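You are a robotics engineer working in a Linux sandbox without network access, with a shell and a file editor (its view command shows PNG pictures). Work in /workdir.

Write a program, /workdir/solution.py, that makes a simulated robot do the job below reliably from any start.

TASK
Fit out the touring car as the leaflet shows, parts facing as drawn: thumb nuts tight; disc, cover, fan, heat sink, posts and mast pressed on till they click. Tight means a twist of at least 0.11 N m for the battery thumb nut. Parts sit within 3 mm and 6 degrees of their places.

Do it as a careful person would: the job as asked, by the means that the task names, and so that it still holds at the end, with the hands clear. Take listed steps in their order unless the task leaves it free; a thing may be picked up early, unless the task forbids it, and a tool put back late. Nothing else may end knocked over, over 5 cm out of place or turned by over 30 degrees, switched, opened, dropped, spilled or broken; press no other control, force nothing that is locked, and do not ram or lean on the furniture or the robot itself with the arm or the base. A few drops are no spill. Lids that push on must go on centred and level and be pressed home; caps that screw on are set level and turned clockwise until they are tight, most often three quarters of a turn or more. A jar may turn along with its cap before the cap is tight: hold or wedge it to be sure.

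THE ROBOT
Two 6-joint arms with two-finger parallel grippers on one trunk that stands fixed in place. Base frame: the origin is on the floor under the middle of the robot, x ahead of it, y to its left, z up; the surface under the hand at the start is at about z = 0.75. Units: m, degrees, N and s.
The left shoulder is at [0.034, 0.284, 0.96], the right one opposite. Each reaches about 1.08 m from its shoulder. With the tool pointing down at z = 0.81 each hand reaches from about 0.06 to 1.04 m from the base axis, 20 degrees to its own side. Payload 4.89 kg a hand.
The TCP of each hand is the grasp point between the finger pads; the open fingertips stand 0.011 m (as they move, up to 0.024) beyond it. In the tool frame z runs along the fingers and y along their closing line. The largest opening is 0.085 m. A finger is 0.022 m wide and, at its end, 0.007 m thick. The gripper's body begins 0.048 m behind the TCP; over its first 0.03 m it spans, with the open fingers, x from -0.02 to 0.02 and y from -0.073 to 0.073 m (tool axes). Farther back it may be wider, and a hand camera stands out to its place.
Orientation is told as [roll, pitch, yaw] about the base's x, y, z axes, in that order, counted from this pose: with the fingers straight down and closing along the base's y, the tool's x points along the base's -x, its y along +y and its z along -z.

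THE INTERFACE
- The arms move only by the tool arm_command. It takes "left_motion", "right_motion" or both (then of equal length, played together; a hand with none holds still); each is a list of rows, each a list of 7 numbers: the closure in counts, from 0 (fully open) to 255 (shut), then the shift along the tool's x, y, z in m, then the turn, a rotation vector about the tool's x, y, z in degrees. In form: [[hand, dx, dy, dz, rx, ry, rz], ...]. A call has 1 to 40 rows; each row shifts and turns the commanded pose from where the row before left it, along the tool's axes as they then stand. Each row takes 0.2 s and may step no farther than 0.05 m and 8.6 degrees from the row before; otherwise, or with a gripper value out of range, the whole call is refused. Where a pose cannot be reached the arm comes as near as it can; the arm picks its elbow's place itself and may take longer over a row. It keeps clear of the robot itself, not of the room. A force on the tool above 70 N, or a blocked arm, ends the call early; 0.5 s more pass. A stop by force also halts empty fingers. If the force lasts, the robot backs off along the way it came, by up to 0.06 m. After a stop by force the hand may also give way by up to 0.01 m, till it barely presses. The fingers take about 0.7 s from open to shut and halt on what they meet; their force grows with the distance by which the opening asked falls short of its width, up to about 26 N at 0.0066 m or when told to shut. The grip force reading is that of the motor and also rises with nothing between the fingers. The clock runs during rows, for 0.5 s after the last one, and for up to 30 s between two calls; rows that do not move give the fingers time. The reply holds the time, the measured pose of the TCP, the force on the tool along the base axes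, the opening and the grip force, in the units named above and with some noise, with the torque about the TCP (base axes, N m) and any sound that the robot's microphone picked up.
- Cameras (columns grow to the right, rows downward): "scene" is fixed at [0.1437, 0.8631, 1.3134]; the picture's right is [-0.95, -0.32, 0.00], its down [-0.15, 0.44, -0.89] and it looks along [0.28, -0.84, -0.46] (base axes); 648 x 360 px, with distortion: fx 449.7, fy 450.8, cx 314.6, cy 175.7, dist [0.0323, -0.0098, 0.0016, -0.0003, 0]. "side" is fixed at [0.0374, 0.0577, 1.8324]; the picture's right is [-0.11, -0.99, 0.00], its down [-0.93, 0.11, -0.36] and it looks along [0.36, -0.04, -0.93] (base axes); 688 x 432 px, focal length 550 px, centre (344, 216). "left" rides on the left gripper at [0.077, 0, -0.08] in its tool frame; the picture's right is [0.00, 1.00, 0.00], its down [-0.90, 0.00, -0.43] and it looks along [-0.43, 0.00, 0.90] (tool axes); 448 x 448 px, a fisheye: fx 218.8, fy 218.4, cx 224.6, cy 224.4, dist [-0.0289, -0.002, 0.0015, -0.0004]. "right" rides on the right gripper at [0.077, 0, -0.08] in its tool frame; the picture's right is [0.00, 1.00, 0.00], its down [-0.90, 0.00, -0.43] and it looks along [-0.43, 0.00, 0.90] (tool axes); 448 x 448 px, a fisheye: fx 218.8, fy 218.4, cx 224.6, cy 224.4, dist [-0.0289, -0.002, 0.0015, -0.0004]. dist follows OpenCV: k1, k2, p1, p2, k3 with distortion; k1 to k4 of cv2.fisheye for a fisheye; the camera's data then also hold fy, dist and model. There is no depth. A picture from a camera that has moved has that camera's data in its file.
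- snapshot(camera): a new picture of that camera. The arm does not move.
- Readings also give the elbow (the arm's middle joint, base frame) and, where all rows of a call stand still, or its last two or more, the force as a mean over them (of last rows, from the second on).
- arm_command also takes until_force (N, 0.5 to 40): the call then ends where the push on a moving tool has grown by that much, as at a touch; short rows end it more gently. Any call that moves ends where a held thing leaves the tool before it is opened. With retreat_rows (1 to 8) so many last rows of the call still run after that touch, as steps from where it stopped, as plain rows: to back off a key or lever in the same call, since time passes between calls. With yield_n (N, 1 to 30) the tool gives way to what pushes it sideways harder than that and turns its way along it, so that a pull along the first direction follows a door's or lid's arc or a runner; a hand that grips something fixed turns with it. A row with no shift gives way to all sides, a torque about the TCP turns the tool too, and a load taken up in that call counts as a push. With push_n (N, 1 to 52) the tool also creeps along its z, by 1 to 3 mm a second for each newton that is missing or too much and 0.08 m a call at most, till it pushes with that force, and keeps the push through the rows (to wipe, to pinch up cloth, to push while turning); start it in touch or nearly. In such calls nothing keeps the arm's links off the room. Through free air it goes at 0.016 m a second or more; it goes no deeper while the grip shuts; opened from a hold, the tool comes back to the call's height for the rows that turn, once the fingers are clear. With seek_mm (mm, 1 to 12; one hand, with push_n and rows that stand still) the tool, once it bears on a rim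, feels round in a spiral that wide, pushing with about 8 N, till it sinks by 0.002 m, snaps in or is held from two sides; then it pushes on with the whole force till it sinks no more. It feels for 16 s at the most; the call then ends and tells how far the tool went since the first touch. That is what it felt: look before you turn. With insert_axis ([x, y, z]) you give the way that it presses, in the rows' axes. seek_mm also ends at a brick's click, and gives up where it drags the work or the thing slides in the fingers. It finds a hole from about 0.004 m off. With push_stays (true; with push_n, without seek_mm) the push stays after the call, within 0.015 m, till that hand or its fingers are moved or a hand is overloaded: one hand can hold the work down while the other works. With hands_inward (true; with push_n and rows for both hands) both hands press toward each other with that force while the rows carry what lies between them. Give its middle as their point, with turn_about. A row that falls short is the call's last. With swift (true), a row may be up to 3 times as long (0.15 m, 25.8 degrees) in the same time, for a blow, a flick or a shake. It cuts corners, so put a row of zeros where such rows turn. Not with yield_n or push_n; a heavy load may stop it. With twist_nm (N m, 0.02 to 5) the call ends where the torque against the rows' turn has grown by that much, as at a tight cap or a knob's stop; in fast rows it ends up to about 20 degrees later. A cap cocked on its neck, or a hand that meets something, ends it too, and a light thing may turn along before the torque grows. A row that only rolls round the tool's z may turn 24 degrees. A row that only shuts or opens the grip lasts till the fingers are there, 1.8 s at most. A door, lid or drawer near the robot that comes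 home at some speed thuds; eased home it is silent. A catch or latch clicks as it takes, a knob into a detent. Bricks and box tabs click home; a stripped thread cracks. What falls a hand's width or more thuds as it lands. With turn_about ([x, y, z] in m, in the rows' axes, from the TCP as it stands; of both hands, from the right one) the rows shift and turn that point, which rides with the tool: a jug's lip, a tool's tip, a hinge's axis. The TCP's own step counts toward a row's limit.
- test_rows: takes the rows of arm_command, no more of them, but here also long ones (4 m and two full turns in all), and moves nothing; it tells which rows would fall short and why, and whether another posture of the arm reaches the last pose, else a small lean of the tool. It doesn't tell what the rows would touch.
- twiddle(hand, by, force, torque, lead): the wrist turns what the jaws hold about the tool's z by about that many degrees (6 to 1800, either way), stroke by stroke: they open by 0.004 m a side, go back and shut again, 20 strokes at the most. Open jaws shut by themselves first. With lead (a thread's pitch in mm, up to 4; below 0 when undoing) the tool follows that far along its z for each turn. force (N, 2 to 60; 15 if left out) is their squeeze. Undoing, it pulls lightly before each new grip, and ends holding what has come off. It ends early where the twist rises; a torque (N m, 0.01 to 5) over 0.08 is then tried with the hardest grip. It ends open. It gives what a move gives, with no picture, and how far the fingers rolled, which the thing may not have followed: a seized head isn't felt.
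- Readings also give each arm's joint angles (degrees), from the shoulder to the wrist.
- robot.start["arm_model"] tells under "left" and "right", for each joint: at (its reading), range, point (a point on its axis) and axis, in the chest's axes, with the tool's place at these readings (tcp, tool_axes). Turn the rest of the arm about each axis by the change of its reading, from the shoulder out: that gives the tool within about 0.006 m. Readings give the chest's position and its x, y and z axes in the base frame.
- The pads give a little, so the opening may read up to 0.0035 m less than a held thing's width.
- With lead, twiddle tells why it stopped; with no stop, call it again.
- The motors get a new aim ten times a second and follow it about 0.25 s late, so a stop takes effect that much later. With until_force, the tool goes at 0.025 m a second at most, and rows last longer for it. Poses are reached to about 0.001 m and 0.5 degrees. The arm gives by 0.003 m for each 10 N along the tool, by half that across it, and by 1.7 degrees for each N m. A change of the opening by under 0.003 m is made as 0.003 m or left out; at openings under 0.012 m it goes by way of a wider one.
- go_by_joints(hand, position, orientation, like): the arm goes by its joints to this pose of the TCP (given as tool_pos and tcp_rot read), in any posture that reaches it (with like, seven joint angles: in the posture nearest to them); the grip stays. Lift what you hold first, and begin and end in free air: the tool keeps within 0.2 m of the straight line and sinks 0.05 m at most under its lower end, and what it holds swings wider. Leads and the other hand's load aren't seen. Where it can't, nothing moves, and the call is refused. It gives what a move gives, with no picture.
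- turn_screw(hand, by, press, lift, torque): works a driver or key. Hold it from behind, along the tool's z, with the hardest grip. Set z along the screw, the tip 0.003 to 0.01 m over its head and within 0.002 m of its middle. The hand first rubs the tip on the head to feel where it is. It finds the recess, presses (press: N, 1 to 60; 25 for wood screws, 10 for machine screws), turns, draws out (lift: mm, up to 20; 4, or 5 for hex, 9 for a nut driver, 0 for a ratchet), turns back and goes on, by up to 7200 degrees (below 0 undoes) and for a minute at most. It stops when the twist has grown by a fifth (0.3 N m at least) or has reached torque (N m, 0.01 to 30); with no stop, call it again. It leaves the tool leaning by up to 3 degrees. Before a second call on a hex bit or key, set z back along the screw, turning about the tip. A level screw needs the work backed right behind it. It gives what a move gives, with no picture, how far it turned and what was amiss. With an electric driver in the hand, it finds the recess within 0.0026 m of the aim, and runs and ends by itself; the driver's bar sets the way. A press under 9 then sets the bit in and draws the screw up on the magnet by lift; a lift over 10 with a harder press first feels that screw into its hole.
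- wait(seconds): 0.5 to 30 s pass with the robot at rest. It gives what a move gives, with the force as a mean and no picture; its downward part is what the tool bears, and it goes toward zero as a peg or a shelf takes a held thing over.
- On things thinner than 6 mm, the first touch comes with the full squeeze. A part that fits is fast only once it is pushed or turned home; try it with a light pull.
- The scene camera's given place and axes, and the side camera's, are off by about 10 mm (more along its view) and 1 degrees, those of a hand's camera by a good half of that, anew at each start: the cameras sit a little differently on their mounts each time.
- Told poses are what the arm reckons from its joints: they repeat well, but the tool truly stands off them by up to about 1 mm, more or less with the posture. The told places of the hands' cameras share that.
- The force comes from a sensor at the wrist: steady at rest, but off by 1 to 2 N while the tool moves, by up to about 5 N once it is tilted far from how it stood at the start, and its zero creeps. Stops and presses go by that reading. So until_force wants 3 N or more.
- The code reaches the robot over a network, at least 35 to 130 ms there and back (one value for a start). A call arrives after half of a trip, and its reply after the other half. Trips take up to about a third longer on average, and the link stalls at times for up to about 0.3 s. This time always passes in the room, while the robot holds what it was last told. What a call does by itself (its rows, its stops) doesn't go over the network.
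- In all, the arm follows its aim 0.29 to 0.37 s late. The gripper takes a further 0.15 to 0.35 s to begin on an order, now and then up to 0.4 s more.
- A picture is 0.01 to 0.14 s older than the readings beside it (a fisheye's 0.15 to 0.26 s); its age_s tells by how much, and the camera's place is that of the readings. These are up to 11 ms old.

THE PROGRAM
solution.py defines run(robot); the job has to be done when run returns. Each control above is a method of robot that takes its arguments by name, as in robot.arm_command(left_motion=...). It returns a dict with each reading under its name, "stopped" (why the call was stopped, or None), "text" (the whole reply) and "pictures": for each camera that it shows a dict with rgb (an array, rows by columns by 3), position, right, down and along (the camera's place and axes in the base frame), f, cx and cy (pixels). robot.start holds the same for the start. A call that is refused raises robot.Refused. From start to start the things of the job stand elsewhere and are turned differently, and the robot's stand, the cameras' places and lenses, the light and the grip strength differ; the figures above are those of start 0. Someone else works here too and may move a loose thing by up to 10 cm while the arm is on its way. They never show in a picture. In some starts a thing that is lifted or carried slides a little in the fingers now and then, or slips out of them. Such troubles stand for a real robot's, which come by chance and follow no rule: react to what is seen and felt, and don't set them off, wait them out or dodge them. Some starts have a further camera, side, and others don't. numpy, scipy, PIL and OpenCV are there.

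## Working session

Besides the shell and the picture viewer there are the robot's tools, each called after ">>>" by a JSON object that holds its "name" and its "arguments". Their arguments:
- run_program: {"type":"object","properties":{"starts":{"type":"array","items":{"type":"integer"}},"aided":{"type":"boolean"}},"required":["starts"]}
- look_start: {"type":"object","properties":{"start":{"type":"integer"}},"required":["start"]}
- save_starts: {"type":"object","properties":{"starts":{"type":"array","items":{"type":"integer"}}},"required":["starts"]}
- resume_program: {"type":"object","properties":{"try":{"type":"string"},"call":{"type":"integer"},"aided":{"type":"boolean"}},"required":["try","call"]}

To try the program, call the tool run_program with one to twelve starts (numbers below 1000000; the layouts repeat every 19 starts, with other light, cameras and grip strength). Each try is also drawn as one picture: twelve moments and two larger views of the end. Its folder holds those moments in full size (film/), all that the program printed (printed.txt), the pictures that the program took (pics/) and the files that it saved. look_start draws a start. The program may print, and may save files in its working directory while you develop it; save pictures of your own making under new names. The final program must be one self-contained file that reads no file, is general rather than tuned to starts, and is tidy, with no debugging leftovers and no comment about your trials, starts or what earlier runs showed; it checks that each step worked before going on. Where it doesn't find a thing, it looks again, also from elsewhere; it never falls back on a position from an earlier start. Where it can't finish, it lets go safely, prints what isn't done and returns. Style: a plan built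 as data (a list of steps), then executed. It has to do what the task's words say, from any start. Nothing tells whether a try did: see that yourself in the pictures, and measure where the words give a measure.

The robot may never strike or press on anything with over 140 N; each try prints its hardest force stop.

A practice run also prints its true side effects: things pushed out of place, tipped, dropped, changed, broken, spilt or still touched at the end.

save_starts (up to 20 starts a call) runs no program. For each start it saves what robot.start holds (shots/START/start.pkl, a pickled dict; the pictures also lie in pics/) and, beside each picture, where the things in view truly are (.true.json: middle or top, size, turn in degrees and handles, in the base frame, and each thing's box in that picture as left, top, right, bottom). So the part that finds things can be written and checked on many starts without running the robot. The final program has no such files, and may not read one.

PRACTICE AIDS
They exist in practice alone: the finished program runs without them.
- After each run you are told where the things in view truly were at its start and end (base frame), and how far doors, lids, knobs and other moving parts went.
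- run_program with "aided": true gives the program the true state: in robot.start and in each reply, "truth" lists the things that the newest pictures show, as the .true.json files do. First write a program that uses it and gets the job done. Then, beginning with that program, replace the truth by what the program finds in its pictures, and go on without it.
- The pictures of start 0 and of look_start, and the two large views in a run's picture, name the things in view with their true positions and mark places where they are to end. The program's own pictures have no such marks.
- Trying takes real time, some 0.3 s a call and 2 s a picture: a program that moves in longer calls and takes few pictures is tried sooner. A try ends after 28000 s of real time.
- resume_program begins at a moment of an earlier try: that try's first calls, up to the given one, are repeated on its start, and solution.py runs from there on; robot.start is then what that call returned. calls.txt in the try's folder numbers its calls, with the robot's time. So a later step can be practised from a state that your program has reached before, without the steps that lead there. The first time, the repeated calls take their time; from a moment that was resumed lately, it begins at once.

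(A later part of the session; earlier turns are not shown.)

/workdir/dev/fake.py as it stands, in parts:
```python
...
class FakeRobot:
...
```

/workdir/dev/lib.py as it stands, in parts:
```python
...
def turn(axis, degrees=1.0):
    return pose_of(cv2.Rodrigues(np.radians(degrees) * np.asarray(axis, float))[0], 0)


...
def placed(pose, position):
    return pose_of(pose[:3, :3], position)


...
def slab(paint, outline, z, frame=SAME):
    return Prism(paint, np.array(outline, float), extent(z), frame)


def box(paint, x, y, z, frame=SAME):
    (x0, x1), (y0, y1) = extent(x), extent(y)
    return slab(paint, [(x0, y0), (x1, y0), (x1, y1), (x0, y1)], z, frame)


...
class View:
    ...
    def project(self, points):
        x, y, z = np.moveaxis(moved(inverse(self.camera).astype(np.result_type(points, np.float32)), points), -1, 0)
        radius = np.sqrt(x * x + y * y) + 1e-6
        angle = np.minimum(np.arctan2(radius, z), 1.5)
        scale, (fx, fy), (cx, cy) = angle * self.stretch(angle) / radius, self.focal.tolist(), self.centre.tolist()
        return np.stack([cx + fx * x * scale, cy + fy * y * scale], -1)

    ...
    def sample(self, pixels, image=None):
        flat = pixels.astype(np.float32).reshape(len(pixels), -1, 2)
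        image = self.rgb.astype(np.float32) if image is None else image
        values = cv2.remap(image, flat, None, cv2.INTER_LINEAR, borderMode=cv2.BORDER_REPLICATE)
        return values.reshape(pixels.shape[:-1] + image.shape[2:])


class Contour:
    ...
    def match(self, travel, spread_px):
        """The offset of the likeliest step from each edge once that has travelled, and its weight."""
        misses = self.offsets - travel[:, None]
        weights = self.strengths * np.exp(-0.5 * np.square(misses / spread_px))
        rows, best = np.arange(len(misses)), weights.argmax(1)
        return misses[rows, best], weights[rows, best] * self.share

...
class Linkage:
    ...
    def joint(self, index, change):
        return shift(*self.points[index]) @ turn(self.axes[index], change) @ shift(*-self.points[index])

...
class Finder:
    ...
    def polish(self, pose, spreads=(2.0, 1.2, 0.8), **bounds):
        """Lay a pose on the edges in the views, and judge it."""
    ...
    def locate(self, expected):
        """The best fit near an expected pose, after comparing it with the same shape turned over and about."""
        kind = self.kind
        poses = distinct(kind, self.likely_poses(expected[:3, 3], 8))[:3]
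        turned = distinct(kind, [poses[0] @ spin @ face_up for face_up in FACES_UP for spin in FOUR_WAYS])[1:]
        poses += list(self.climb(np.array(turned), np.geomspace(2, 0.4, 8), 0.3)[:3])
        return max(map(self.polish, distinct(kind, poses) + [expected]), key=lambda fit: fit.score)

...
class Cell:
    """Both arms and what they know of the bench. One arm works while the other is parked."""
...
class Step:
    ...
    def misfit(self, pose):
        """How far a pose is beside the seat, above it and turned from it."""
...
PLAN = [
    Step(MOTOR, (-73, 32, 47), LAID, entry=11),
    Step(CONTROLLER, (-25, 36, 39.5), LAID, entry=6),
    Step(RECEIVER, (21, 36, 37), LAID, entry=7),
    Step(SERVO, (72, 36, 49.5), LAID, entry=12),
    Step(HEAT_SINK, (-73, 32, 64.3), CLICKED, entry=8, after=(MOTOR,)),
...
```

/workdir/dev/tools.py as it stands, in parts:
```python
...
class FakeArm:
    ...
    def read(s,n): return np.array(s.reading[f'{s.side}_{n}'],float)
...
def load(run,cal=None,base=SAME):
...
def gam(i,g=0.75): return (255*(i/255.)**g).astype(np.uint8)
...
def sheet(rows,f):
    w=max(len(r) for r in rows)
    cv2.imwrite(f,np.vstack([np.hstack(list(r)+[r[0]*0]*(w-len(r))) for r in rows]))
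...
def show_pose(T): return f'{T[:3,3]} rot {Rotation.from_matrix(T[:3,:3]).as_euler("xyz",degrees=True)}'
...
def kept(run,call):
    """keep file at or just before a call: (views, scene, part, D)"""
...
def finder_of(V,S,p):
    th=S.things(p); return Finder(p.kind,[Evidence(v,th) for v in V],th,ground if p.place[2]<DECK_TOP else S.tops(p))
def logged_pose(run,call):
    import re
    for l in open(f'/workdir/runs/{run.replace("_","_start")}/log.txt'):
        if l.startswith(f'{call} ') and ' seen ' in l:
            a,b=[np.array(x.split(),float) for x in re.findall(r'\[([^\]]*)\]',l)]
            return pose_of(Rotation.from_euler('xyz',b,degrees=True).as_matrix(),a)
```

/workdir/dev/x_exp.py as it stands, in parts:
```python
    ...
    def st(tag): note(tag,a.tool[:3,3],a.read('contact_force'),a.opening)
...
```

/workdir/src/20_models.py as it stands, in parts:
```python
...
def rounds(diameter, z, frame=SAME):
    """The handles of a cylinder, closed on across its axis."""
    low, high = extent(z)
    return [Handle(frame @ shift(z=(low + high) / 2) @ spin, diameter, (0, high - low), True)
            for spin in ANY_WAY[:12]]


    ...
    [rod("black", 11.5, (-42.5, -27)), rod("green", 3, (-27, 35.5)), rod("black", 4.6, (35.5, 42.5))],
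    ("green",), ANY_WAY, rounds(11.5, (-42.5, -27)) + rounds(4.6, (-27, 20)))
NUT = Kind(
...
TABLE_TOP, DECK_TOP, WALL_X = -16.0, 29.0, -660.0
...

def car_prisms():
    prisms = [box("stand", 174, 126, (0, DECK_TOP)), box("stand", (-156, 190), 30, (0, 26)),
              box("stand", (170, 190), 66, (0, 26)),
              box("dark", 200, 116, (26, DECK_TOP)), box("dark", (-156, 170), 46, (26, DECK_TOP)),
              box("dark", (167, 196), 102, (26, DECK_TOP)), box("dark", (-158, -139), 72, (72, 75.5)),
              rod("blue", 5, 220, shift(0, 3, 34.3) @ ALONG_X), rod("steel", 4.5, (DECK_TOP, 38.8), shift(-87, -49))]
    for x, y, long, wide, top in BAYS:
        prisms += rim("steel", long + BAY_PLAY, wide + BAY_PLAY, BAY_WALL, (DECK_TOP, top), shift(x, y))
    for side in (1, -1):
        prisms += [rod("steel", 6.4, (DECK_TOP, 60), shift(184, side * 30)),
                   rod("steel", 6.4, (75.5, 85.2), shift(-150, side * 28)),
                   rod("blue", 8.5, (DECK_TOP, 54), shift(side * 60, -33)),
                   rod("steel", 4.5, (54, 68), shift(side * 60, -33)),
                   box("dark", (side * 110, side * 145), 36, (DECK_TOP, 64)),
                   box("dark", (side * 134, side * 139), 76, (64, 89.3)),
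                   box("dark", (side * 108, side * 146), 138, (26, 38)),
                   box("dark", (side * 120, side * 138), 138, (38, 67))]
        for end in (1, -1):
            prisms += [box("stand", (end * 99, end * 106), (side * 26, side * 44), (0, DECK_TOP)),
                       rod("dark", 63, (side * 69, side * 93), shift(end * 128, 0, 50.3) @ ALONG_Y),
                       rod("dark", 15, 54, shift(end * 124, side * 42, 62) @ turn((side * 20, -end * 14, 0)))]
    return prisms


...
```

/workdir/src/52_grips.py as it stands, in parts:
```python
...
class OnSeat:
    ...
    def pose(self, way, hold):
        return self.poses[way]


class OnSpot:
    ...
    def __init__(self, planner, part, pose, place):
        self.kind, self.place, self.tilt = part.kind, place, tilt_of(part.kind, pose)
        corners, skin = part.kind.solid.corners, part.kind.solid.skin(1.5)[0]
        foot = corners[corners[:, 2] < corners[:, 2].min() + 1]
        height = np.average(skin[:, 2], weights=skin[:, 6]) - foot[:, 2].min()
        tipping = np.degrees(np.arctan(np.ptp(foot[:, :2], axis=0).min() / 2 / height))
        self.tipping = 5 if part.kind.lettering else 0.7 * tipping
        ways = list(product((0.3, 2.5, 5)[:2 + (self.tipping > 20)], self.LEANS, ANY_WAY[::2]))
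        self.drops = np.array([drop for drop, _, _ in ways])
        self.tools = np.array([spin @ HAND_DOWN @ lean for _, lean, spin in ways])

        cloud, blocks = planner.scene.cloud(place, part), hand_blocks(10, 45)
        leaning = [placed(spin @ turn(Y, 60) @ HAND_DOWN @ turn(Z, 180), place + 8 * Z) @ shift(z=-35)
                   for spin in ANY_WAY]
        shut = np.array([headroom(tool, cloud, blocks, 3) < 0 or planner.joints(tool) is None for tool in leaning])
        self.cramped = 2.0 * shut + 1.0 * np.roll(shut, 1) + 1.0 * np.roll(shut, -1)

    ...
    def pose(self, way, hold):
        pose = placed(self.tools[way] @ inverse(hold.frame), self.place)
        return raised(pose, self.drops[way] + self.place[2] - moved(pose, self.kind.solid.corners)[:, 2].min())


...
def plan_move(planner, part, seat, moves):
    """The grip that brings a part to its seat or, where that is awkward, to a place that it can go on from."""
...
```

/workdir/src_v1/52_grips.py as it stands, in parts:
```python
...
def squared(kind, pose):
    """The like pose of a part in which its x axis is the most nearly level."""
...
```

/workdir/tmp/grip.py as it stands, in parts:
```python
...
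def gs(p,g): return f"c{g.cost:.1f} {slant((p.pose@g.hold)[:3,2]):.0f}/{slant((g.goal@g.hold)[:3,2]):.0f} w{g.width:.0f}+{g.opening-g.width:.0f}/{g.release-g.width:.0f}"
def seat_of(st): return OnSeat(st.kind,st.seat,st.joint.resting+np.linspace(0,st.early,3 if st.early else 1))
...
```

>>> {"name": "run_program", "arguments": {"starts": [14]}}

```text
start 14: the program ran to its end; ended at 66 s after 281 calls; force stops 0; side effects: none; picture: runs/015_start14/film.png
truly, at the start (base frame, m): car servo middle [0.549, 0.301, 0.786], turned -156.0 degrees; car receiver middle [0.622, 0.01, 0.774], turned -90.0 degrees; car speed controller middle [0.316, 0.317, 0.76], turned -145.0 degrees; car motor middle [0.717, -0.335, 0.768], turned 119.0 degrees; race battery middle [0.347, -0.401, 0.778], turned 132.0 degrees; battery strap middle [0.351, -0.215, 0.772], turned -139.0 degrees; foam bumper middle [0.329, 0.083, 0.769], turned 5.0 degrees; bumper plate middle [0.346, -0.042, 0.772], turned 139.0 degrees; lap transponder middle [0.528, -0.44, 0.756], turned 111.0 degrees; servo disc middle [0.674, 0.053, 0.754], turned 84.0 degrees; receiver cover middle [0.444, 0.159, 0.772], turned -35.0 degrees; cooling fan middle [0.681, 0.294, 0.755], turned 172.0 degrees; motor heat sink middle [0.468, -0.471, 0.758], turned -54.0 degrees; battery thumb nut middle [0.45, -0.231, 0.771], turned 54.0 degrees; battery thumb nut middle [0.579, -0.452, 0.755], turned -46.0 degrees; body shell post middle [0.42, 0.24, 0.789], turned -90.0 degrees
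truly, at the end (base frame, m): car servo middle [0.548, 0.301, 0.786], turned -161.0 degrees; car receiver middle [0.622, 0.01, 0.774], turned -90.0 degrees; car speed controller middle [0.316, 0.317, 0.76], turned -145.0 degrees; car motor middle [0.717, -0.335, 0.768], turned 119.0 degrees; race battery middle [0.347, -0.401, 0.778], turned 132.0 degrees; battery strap middle [0.351, -0.215, 0.772], turned -139.0 degrees; foam bumper middle [0.329, 0.084, 0.769], turned 5.0 degrees; bumper plate middle [0.346, -0.042, 0.772], turned 139.0 degrees; lap transponder middle [0.528, -0.44, 0.756], turned 111.0 degrees; servo disc middle [0.674, 0.053, 0.754], turned 84.0 degrees; receiver cover middle [0.444, 0.159, 0.772], turned -35.0 degrees; cooling fan middle [0.681, 0.294, 0.755], turned 172.0 degrees; motor heat sink middle [0.468, -0.471, 0.758], turned -54.0 degrees; battery thumb nut middle [0.45, -0.231, 0.771], turned 54.0 degrees; battery thumb nut middle [0.579, -0.452, 0.755], turned -46.0 degrees; body shell post middle [0.42, 0.24, 0.789], turned -90.0 degrees
```

```bash
cd /workdir; cut -c1-500 runs/015_start14/log.txt; python3 - <<'EOF'
import pickle,collections,re
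O=pickle.load(open('/workdir/runs/015_start14/tests.pkl','rb'))
print(O[0][4], sum(o[5] for o in O)/len(O))
C=collections.Counter(re.sub(r'[-\d.]+','#',o[4]['text'])[:330] for o in O)
for k,v in C.most_common(8): print(v,k)
EOF
```

```text
4 12 start [300.   19.9  39.6] [-0.5 -0.1 -0.5] 0.0
5 14       > until_force=4 z=24.1 F=[0. 0. 0.] w=0.0 TOUCH 
5 14 touch [300.   19.4  24.1] [0.  0.  0.3] 0.0
6 16       > push_n=28 z=23.9 F=[-7.  1. 26.] w=0.0  
6 16 push [300.   19.5  23.9] [-6.9  1.4 26.5] 0.0
6 16 t: 15.8
left_tool_pos: [0.5238, 0.2747, 0.7897]
left_tcp_rot ht_mean force: [0.35, -0.39, -0.2]
right_torque: [0.06, 0.07, 0.0]
right_width: 0.0851
right_finger_force: 0.1
right_joint angles: [-14.2, -33.6, 0.0, 109.1, 75.5, 90.0, -14.2]
right_elbow: [-0.1659, -0.3558, 1.3141]
left joints allow a turn about the tool's z of: [260.0, -80.0]
chest position: [-0.0004, -0.0003, 0.9599]
chest axes: [[1.0, 0.0, 0.0006], [0.0, 1.0, 0.0002], [-0.0006, -0.0002, 1.0]]
7 18 up28 [300.   19.8  42. ] [ 0.  -0.2 -0.8] 0.0
8 19 start [299.9  20.   40. ] [-0.3 -0.1 -0.4] 0.0
9 20       > until_force=4 z=24.2 F=[-0. -0.  1.] w=0.0 TOUCH 
9 20 touch [300.   20.   24.2] [-0.2 -0.3  1. ] 0.0
10 22       > push_n=28 z=24.0 F=[-7.  1. 27.] w=0.0  
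10 22 push [300.   20.1  24. ] [-6.9  1.3 26.7] 0.0
11 24 still [300.   20.1  24. ] [-6.9  1.4 26.6] 0.0
12 25 up28 [299.8  19.9  41.4] [-0.6  0.  -0.6] 0.0
13 26 start [299.9  20.   40.4] [-0.3 -0.1 -0.6] 0.0
14 28       > until_force=4 z=24.3 F=[-0.  0.  0.] w=0.0 TOUCH 
14 28 touch [299.6  20.5  24.3] [-0.4  0.   0.4] 0.0
15 30       > push_n=28 z=24.1 F=[-7.  1. 27.] w=0.0  
15 30 push [299.6  20.6  24.1] [-7.2  1.2 26.7] 0.0
16 32 wait [299.6  20.6  24.1] [-7.2  1.5 26.6] 0.0
17 34 up28 [299.8  20.4  41.8] [-0.2  0.3  0. ] 0.0
{'stopped': None, 'text': 'every row is in reach', 'every row is in reach': ''} 0.13433594153477596
259 every row is in reach
1 right hand would fall short: row # (row #: the arm would meet the robot's body; short by # m and # degrees; another posture of the arm reaches the last pose)
```

```bash
cd /workdir && cat > tmp/t.py <<'EOF'
from tools import *
import re,collections
R=[]
for run in sys.argv[1:]:
  lim={'0':260,'5':945,'7':620,'16':840,'14':715}.get(run,9999)
  log=open(f'runs/014_start{run}/log.txt').read().split('\n'); heads=[(int(l.split()[0])) for l in log if re.match(r'\d+ \d+ (motor|speed|rece|servo|heat|fan|cover|disc|foam|trans|batt|bump|strap|thumb|mast|post)',l)]
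  for f in sorted(glob.glob(f'runs/014_start{run}/keep/step*.pkl')):
    S0=pickle.load(open(f,'rb')); st=PLAN[S0['step']]; nxt=min([h for h in heads if h>S0['calls']]+[9999])
    ins=[int(l.split()[0]) for l in log if '  at [' in l and S0['calls']<int(l.split()[0])<min(nxt,lim)]
    if not ins: continue
    cl=[int(g[-14:-10]) for g in sorted(glob.glob(f'runs/014_start{run}/keep/*close.pkl'))]; call=min(c for c in cl if c>ins[0])
    V,S,p,D=kept('014_'+run,call); T=placed(p.pose,np.add(st.place,(0,0,st.joint.resting))); p.pose=T; F=finder_of(V,S,p)
    a=F.polish(T,(1.2,0.8,0.8),doubt=(1,1,1,2,2,2)); b=F.locate(T)
    R.append((S0['step'],run,call,a.support,a.odds/(a.pixels+1),a.found/(a.edges+10),*st.misfit(a.pose),b.support,b.score-a.score,*st.misfit(b.pose)))
pickle.dump(R,open(f'tmp/seat{sys.argv[1]}.pkl','wb'))
EOF
./all2 tmp/t.py "0 1 2 5" "7 14 16 18"; cat > tmp/t1.py <<'EOF'
from tools import *
R=sorted(pickle.load(open('tmp/seat0.pkl','rb'))+pickle.load(open('tmp/seat7.pkl','rb')))
for i in range(20):
    A=np.array([r[3:] for r in R if r[0]==i])
    if not len(A): continue
    odd=[f"{r[1]}:{r[2]}[{r[3]:.2f} o{r[4]:.1f} {r[6]:.1f} {r[7]:.1f} {r[8]:.0f} | {r[9]:.2f} d{r[10]:.0f} {r[11]:.1f} {r[12]:.1f} {r[13]:.0f}]" for r in R if r[0]==i and (r[3]<.42 or r[11]>2 or abs(r[12]-PLAN[i].joint.resting)>2 or r[13]>4)]
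    print(PLAN[i].kind.name[:6],len(A),'sup',A[:,0].min().round(2),'odds',A[:,1].min().round(1),'mis',np.abs(A[:,3:6]).max(0).round(1),'d',A[:,7].max().round(),*odd)
EOF
./py tmp/t1.py
```

```text
motor 8 sup 0.58 odds 1.6 mis [2.3 1.1 4.7] d 65.0 1:93[0.64 o1.9 0.8 0.1 1 | 0.64 d12 0.8 0.1 21] 14:110[0.58 o1.9 0.5 0.5 3 | 0.58 d24 0.4 0.5 14] 16:93[0.61 o1.9 2.3 0.1 5 | 0.61 d26 2.4 0.2 8] 18:93[0.63 o1.6 0.9 0.3 1 | 0.64 d53 0.9 0.4 5] 2:110[0.60 o1.7 0.9 0.5 1 | 0.60 d29 0.9 0.4 6] 5:93[0.61 o1.9 0.5 1.1 4 | 0.62 d10 0.6 1.1 176] 7:93[0.60 o1.6 1.7 0.4 2 | 0.60 d65 1.6 0.4 28]
speed  8 sup 0.48 odds 0.6 mis [0.5 0.3 1.9] d 11.0
receiv 8 sup 0.65 odds 2.0 mis [0.7 0.5 1. ] d 4.0
servo 8 sup 0.4 odds 0.3 mis [1.  0.4 2.1] d 121.0 0:206[0.40 o0.6 0.8 -0.1 1 | 0.49 d112 1.5 0.8 2]
heat s 8 sup 0.0 odds 0.0 mis [0.7 0.3 2.4] d 330.0 1:253[0.48 o1.5 0.7 -0.2 2 | 0.72 d330 3.2 -0.8 17] 16:270[0.00 o0.0 0.0 0.0 1 | 0.00 d0 15.5 6.4 0]
fan 7 sup 0.62 odds 0.6 mis [0.6 0.4 2.3] d 3.0
cover 6 sup 0.72 odds 2.2 mis [0.6 0.4 2.5] d 3.0
disc 7 sup 0.67 odds 1.7 mis [0.8 0.5 2.3] d 7.0
foam b 6 sup 0.0 odds -0.1 mis [ 1.2  1.5 79.8] d 2291.0 2:360[0.00 o-0.1 0.6 -1.5 1 | 0.76 d2291 36.4 -28.8 173] 5:475[0.00 o-0.1 0.7 -1.3 1 | 0.70 d1990 35.0 -28.5 177] 7:349[0.00 o0.0 0.0 0.0 80 | 0.00 d0 13.3 0.1 0]
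transp 7 sup 0.39 odds 0.9 mis [1.7 0.9 2.3] d 343.0 16:621[0.55 o2.3 0.5 0.6 2 | 0.63 d76 1.5 1.9 13] 5:717[0.59 o2.3 1.0 0.9 2 | 0.63 d69 1.5 2.2 13] 7:427[0.39 o0.9 1.7 0.2 2 | 0.61 d343 3.7 3.6 3]
batter 7 sup 0.52 odds 1.3 mis [0.6 0.5 2.8] d 159.0 14:519[0.53 o1.6 0.6 -0.3 1 | 0.57 d115 1.5 1.1 4] 16:675[0.56 o1.6 0.6 -0.1 3 | 0.56 d36 2.1 1.4 4]
bumper 4 sup 0.66 odds 2.7 mis [1.6 0.8 2.2] d 8.0
strap 7 sup 0.67 odds 2.3 mis [0.7 0.7 5. ] d 3.0 18:558[0.68 o2.8 0.4 0.6 5 | 0.68 d-1 0.4 0.6 5]
thumb  7 sup 0.7 odds 1.6 mis [0.7 5.6 1.8] d 7.0
thumb  7 sup 0.69 odds 1.5 mis [0.5 5.7 1.3] d 16.0
mast 7 sup 0.51 odds 0.8 mis [0.8 0.6 0.7] d 12.0
post 2 sup 0.63 odds 1.7 mis [0.8 1.4 0.4] d 7.0
post 2 sup 0.52 odds 1.5 mis [1.3 1.1 1.2] d 60.0
post 5 sup 0.59 odds 1.0 mis [0.8 1.9 0.6] d 33.0
post 3 sup 0.51 odds 1.6 mis [0.8 1.8 0.3] d 4.0
```

```bash
cd /workdir && cat > tmp/t.py <<'EOF'
from tools import *
ims=[]
for run,call,idx in (('014_16',348,(0,2)),('014_16',361,(0,1,2)),('014_2',360,(2,))):
    V,S,p,D=kept(run,call)
    for i in idx:
        v=V[i]; u,w=np.meshgrid(np.arange(100,220,.25),np.arange(10,-110,-.25))
        im=gam(v.sample(v.project(np.stack([u,w,0*u+29],-1))).astype(np.uint8)[:,:,::-1].copy(),.6)
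        for k in range(100,220,10): cv2.line(im,((k-100)*4,0),((k-100)*4,8 if k%50 else 480),(0,255,255))
        for k in range(10,-110,-10): cv2.line(im,(0,(10-k)*4),(8 if k%50 else 480,(10-k)*4),(0,255,255))
        ims.append(im)
sheet([ims[:3],ims[3:]],'tmp/o.png')
EOF
./py tmp/t.py
```

```text
(no output)
```

View /workdir/tmp/o.png

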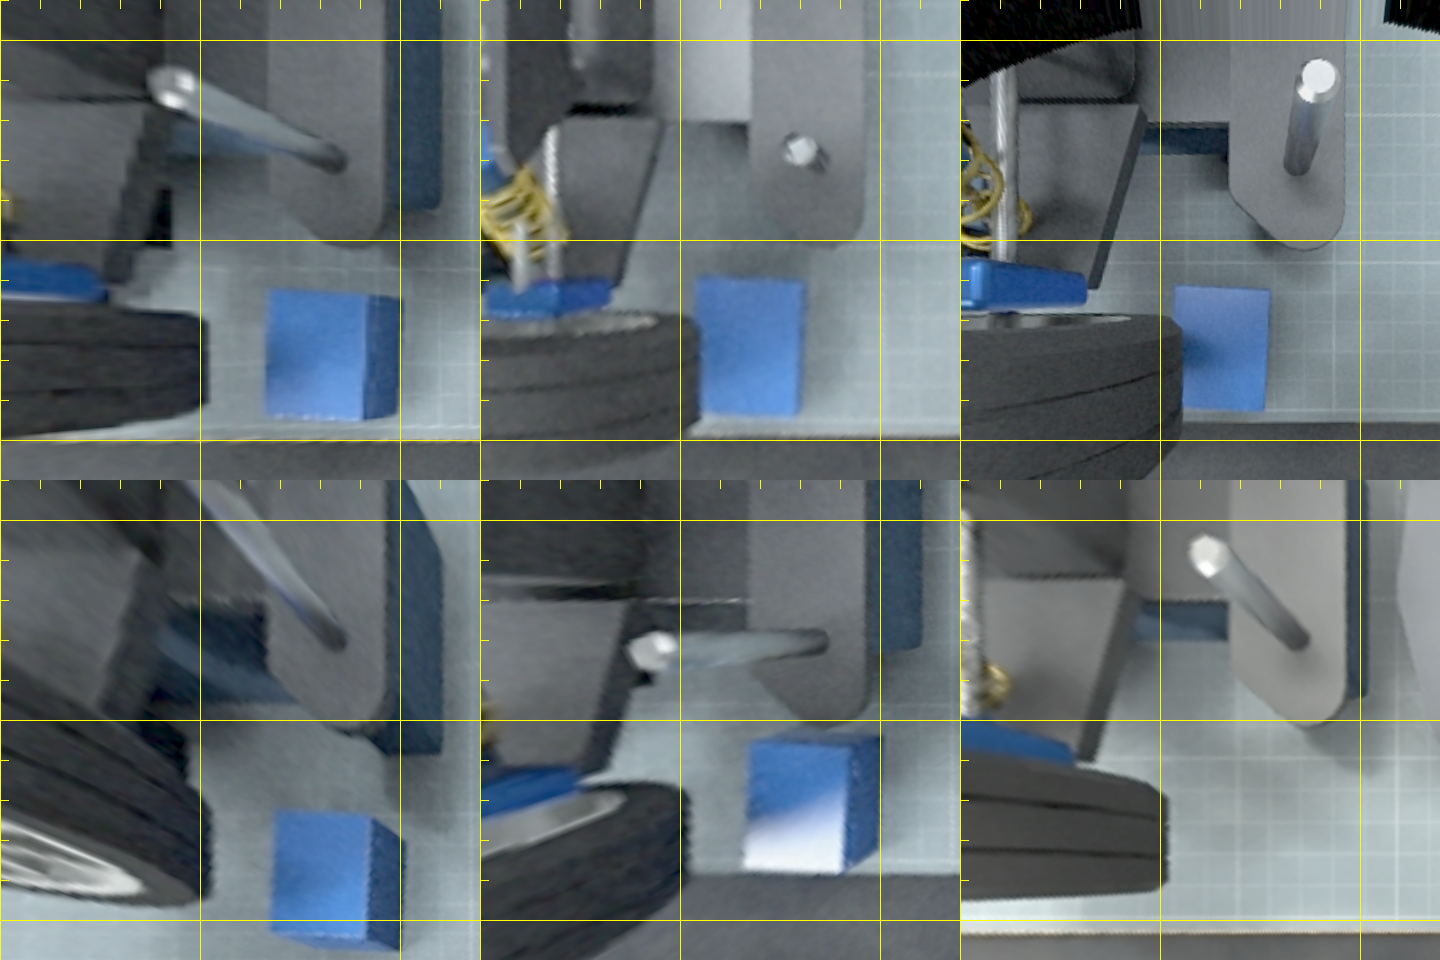

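```bash
cd /workdir && cp -r src src_v2 && python3 - <<'EOF'
def sub(f,a,b):
    s=open(f).read(); assert s.count(a)==1,(f,a,s.count(a)); open(f,'w').write(s.replace(a,b))
f='src/20_models.py'
sub(f,'''              box("dark", (167, 196), 102, (26, DECK_TOP)), box("dark", (-158, -139), 72, (72, 75.5)),
''','''              slab("dark", mirrored([(196, 42), (192, 51), (182, 52), (167, 38)]), (26, DECK_TOP)),
              box("dark", (-158, -139), 72, (72, 75.5)),
''')
sub(f,'''                   box("dark", (side * 108, side * 146), 138, (26, 38)),
''','''                   slab("dark", mirrored([(147, 20), (135, 69), (108, 69)]), (26, 38), turn(Z, 90 - 90 * side)),
''')
sub(f,'''def car_prisms():''','''def mirrored(half):
    """A whole outline from its left half."""
    return half + [(x, -y) for x, y in half[::-1]]


def car_prisms():''')
sub(f,'rounds(11.5, (-42.5, -27)) + rounds(4.6, (-27, 20)))','rounds(11.5, (-42.5, -27)) + rounds(3.4, (-27, -12)))')
sub('src/52_grips.py','0.7 * tipping','0.74 * tipping')
EOF
cat > tmp/why.py <<'EOF'
from grip import *
import collections
def setup14(run,call):
    V,S,p,D=kept(run,call); R=FakeRobot(int(run.split('_')[1])); c=Cell(R,S)
    for a in c.arms: a.base,a.mount=D['arms'][a.side]; a.reading={**a.reading,**D['readings'][a.side]}
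    T=logged_pose(run,call); p.pose=squared(p.kind,T)
    return c,p
if __name__=='__main__':
  for a in sys.argv[1:]:
    c,p=setup14(*a.split(':')); st=next(s for s in PLAN if s.kind is p.kind); t=time.time()
    for arm in c.arms:
        g=plan_move(c.planners[arm],p,seat_of(st),0)
        print(a,p.kind.name,arm.side,g and (g.seats,gs(p,g),show_pose(p.pose@g.hold)),f'{time.time()-t:.0f}s')
EOF
./py tmp/why.py 014_16:348 014_2:360 014_5:1092 014_14:660 014_14:394; ./all2 tmp/grip.py "9 17" "18 3"
```

```text
014_16:348 cover left (False, 'c4.5 14/15 w37+4/10', '[153.6  -78.9   27.79] rot [-178.97   14.     -2.75]') 3s
014_16:348 cover right None 6s
014_2:360 foam bumper left None 1s
014_2:360 foam bumper right None 2s
014_5:1092 post left None 15s
014_5:1092 post right (True, 'c6.5 31/30 w7+4/10', '[-163.66   32.51   57.19] rot [-179.57   31.37  161.21]') 22s
014_14:660 mast left (True, 'c0.9 15/15 w3+10/10', '[-350.25  108.32   42.86] rot [180.  15.  13.]') 2s
014_14:660 mast right (True, 'c0.8 15/15 w3+10/10', '[-350.88  104.56   42.88] rot [180.  15. -32.]') 2s
014_14:394 foam bumper left (False, 'c4.9 53/45 w36+7/10', '[100.83 226.9   22.16] rot [135.65 -32.77  32.89]') 2s
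014_14:394 foam bumper right None 3s
9 32s 23m moto(85) >c3.7 55/30 w60+10/10(0) c0.9 0/0 w60+10/10 | spee(89) >c4.2 14/45 w34+10/10(30) c0.7 0/0 w32+10/10 | foam(90) >c7.0 0/45 w18+10/10(45) c2.2 0/0 w36+10/10 e10 | post(89) c6.4 44/45 w13+7/10 e4 | post(89) c7.7 44/45 w13+7/4 e4
17 39s 25m rece(0) >c0.4 0/0 w30+10/10(0) c0.7 0/0 w22+10/10 | serv(92) >c34.0 2/0 w40+7/10(90) >c2.3 45/45 w40+10/10(0) c0.2 0/0 w20+10/10 | cove(1) drag[ 10. -17.   0.] s0 c2.9 16/15 w29+10/10 | thum(88) >c5.1 2/60 w16+10/10(30) c0.8 0/0 w16+10/10 e5 6s | post(88) c6.0 43/45 w13+7/10 e4 | post(89) c6.4 44/45 w13+7/10 e4 | post(90) c5.7 60/30 w7+7/10 | post(93) c6.3 64/30 w13+7/7 e4
18 28s 22m serv(97) >c29.1 7/0 w40+10/10(90) >c3.1 30/45 w40+10/10(15) c0.1 0/0 w20+10/10 | disc(86) c7.6 26/60 w20+4/4 | foam(0) c8.2 0/0 w36+4/10 e5 | post(88) c5.6 43/45 w13+7/10 e4 | post(89) c5.5 44/45 w13+7/10 e4
3 34s 16m rece(180) >c17.0 30/60 w22+10/10(90) >c3.1 30/45 w22+10/10(15) c0.7 0/0 w22+10/10 | foam(42) c5.4 42/0 w36+7/10 e5 | post(90) c6.9 30/60 w13+7/7 e4 | post(89) c5.0 59/30 w13+7/10 e2 | post(89) >c31.6 1/0 w46+7/10(90) >c7.2 45/45 w13+4/7(0) c0.6 0/0 w7+10/10 11s | post(90) c6.5 60/30 w7+7/10
```

```bash
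cd /workdir && wc -l src/*.py dev/*.py
```

```text
   216 src/10_geometry.py
   277 src/20_models.py
   186 src/30_vision.py
   137 src/35_colour.py
   160 src/40_arm.py
   287 src/45_search.py
   236 src/50_planning.py
   278 src/52_grips.py
    74 src/55_calibration.py
   145 src/60_cell.py
   355 src/70_skills.py
    28 dev/base0.py
    58 dev/base1.py
    50 dev/calib_sift.py
    18 dev/camlib.py
    20 dev/data.py
    20 dev/fake.py
    20 dev/lg.py
  2351 dev/lib.py
   110 dev/tools.py
    32 dev/x_base.py
    21 dev/x_close.py
    66 dev/x_dev.py
    31 dev/x_exp.py
    22 dev/x_probe.py
     6 dev/x_survey.py
    61 dev/x_try.py
  5265 total
```

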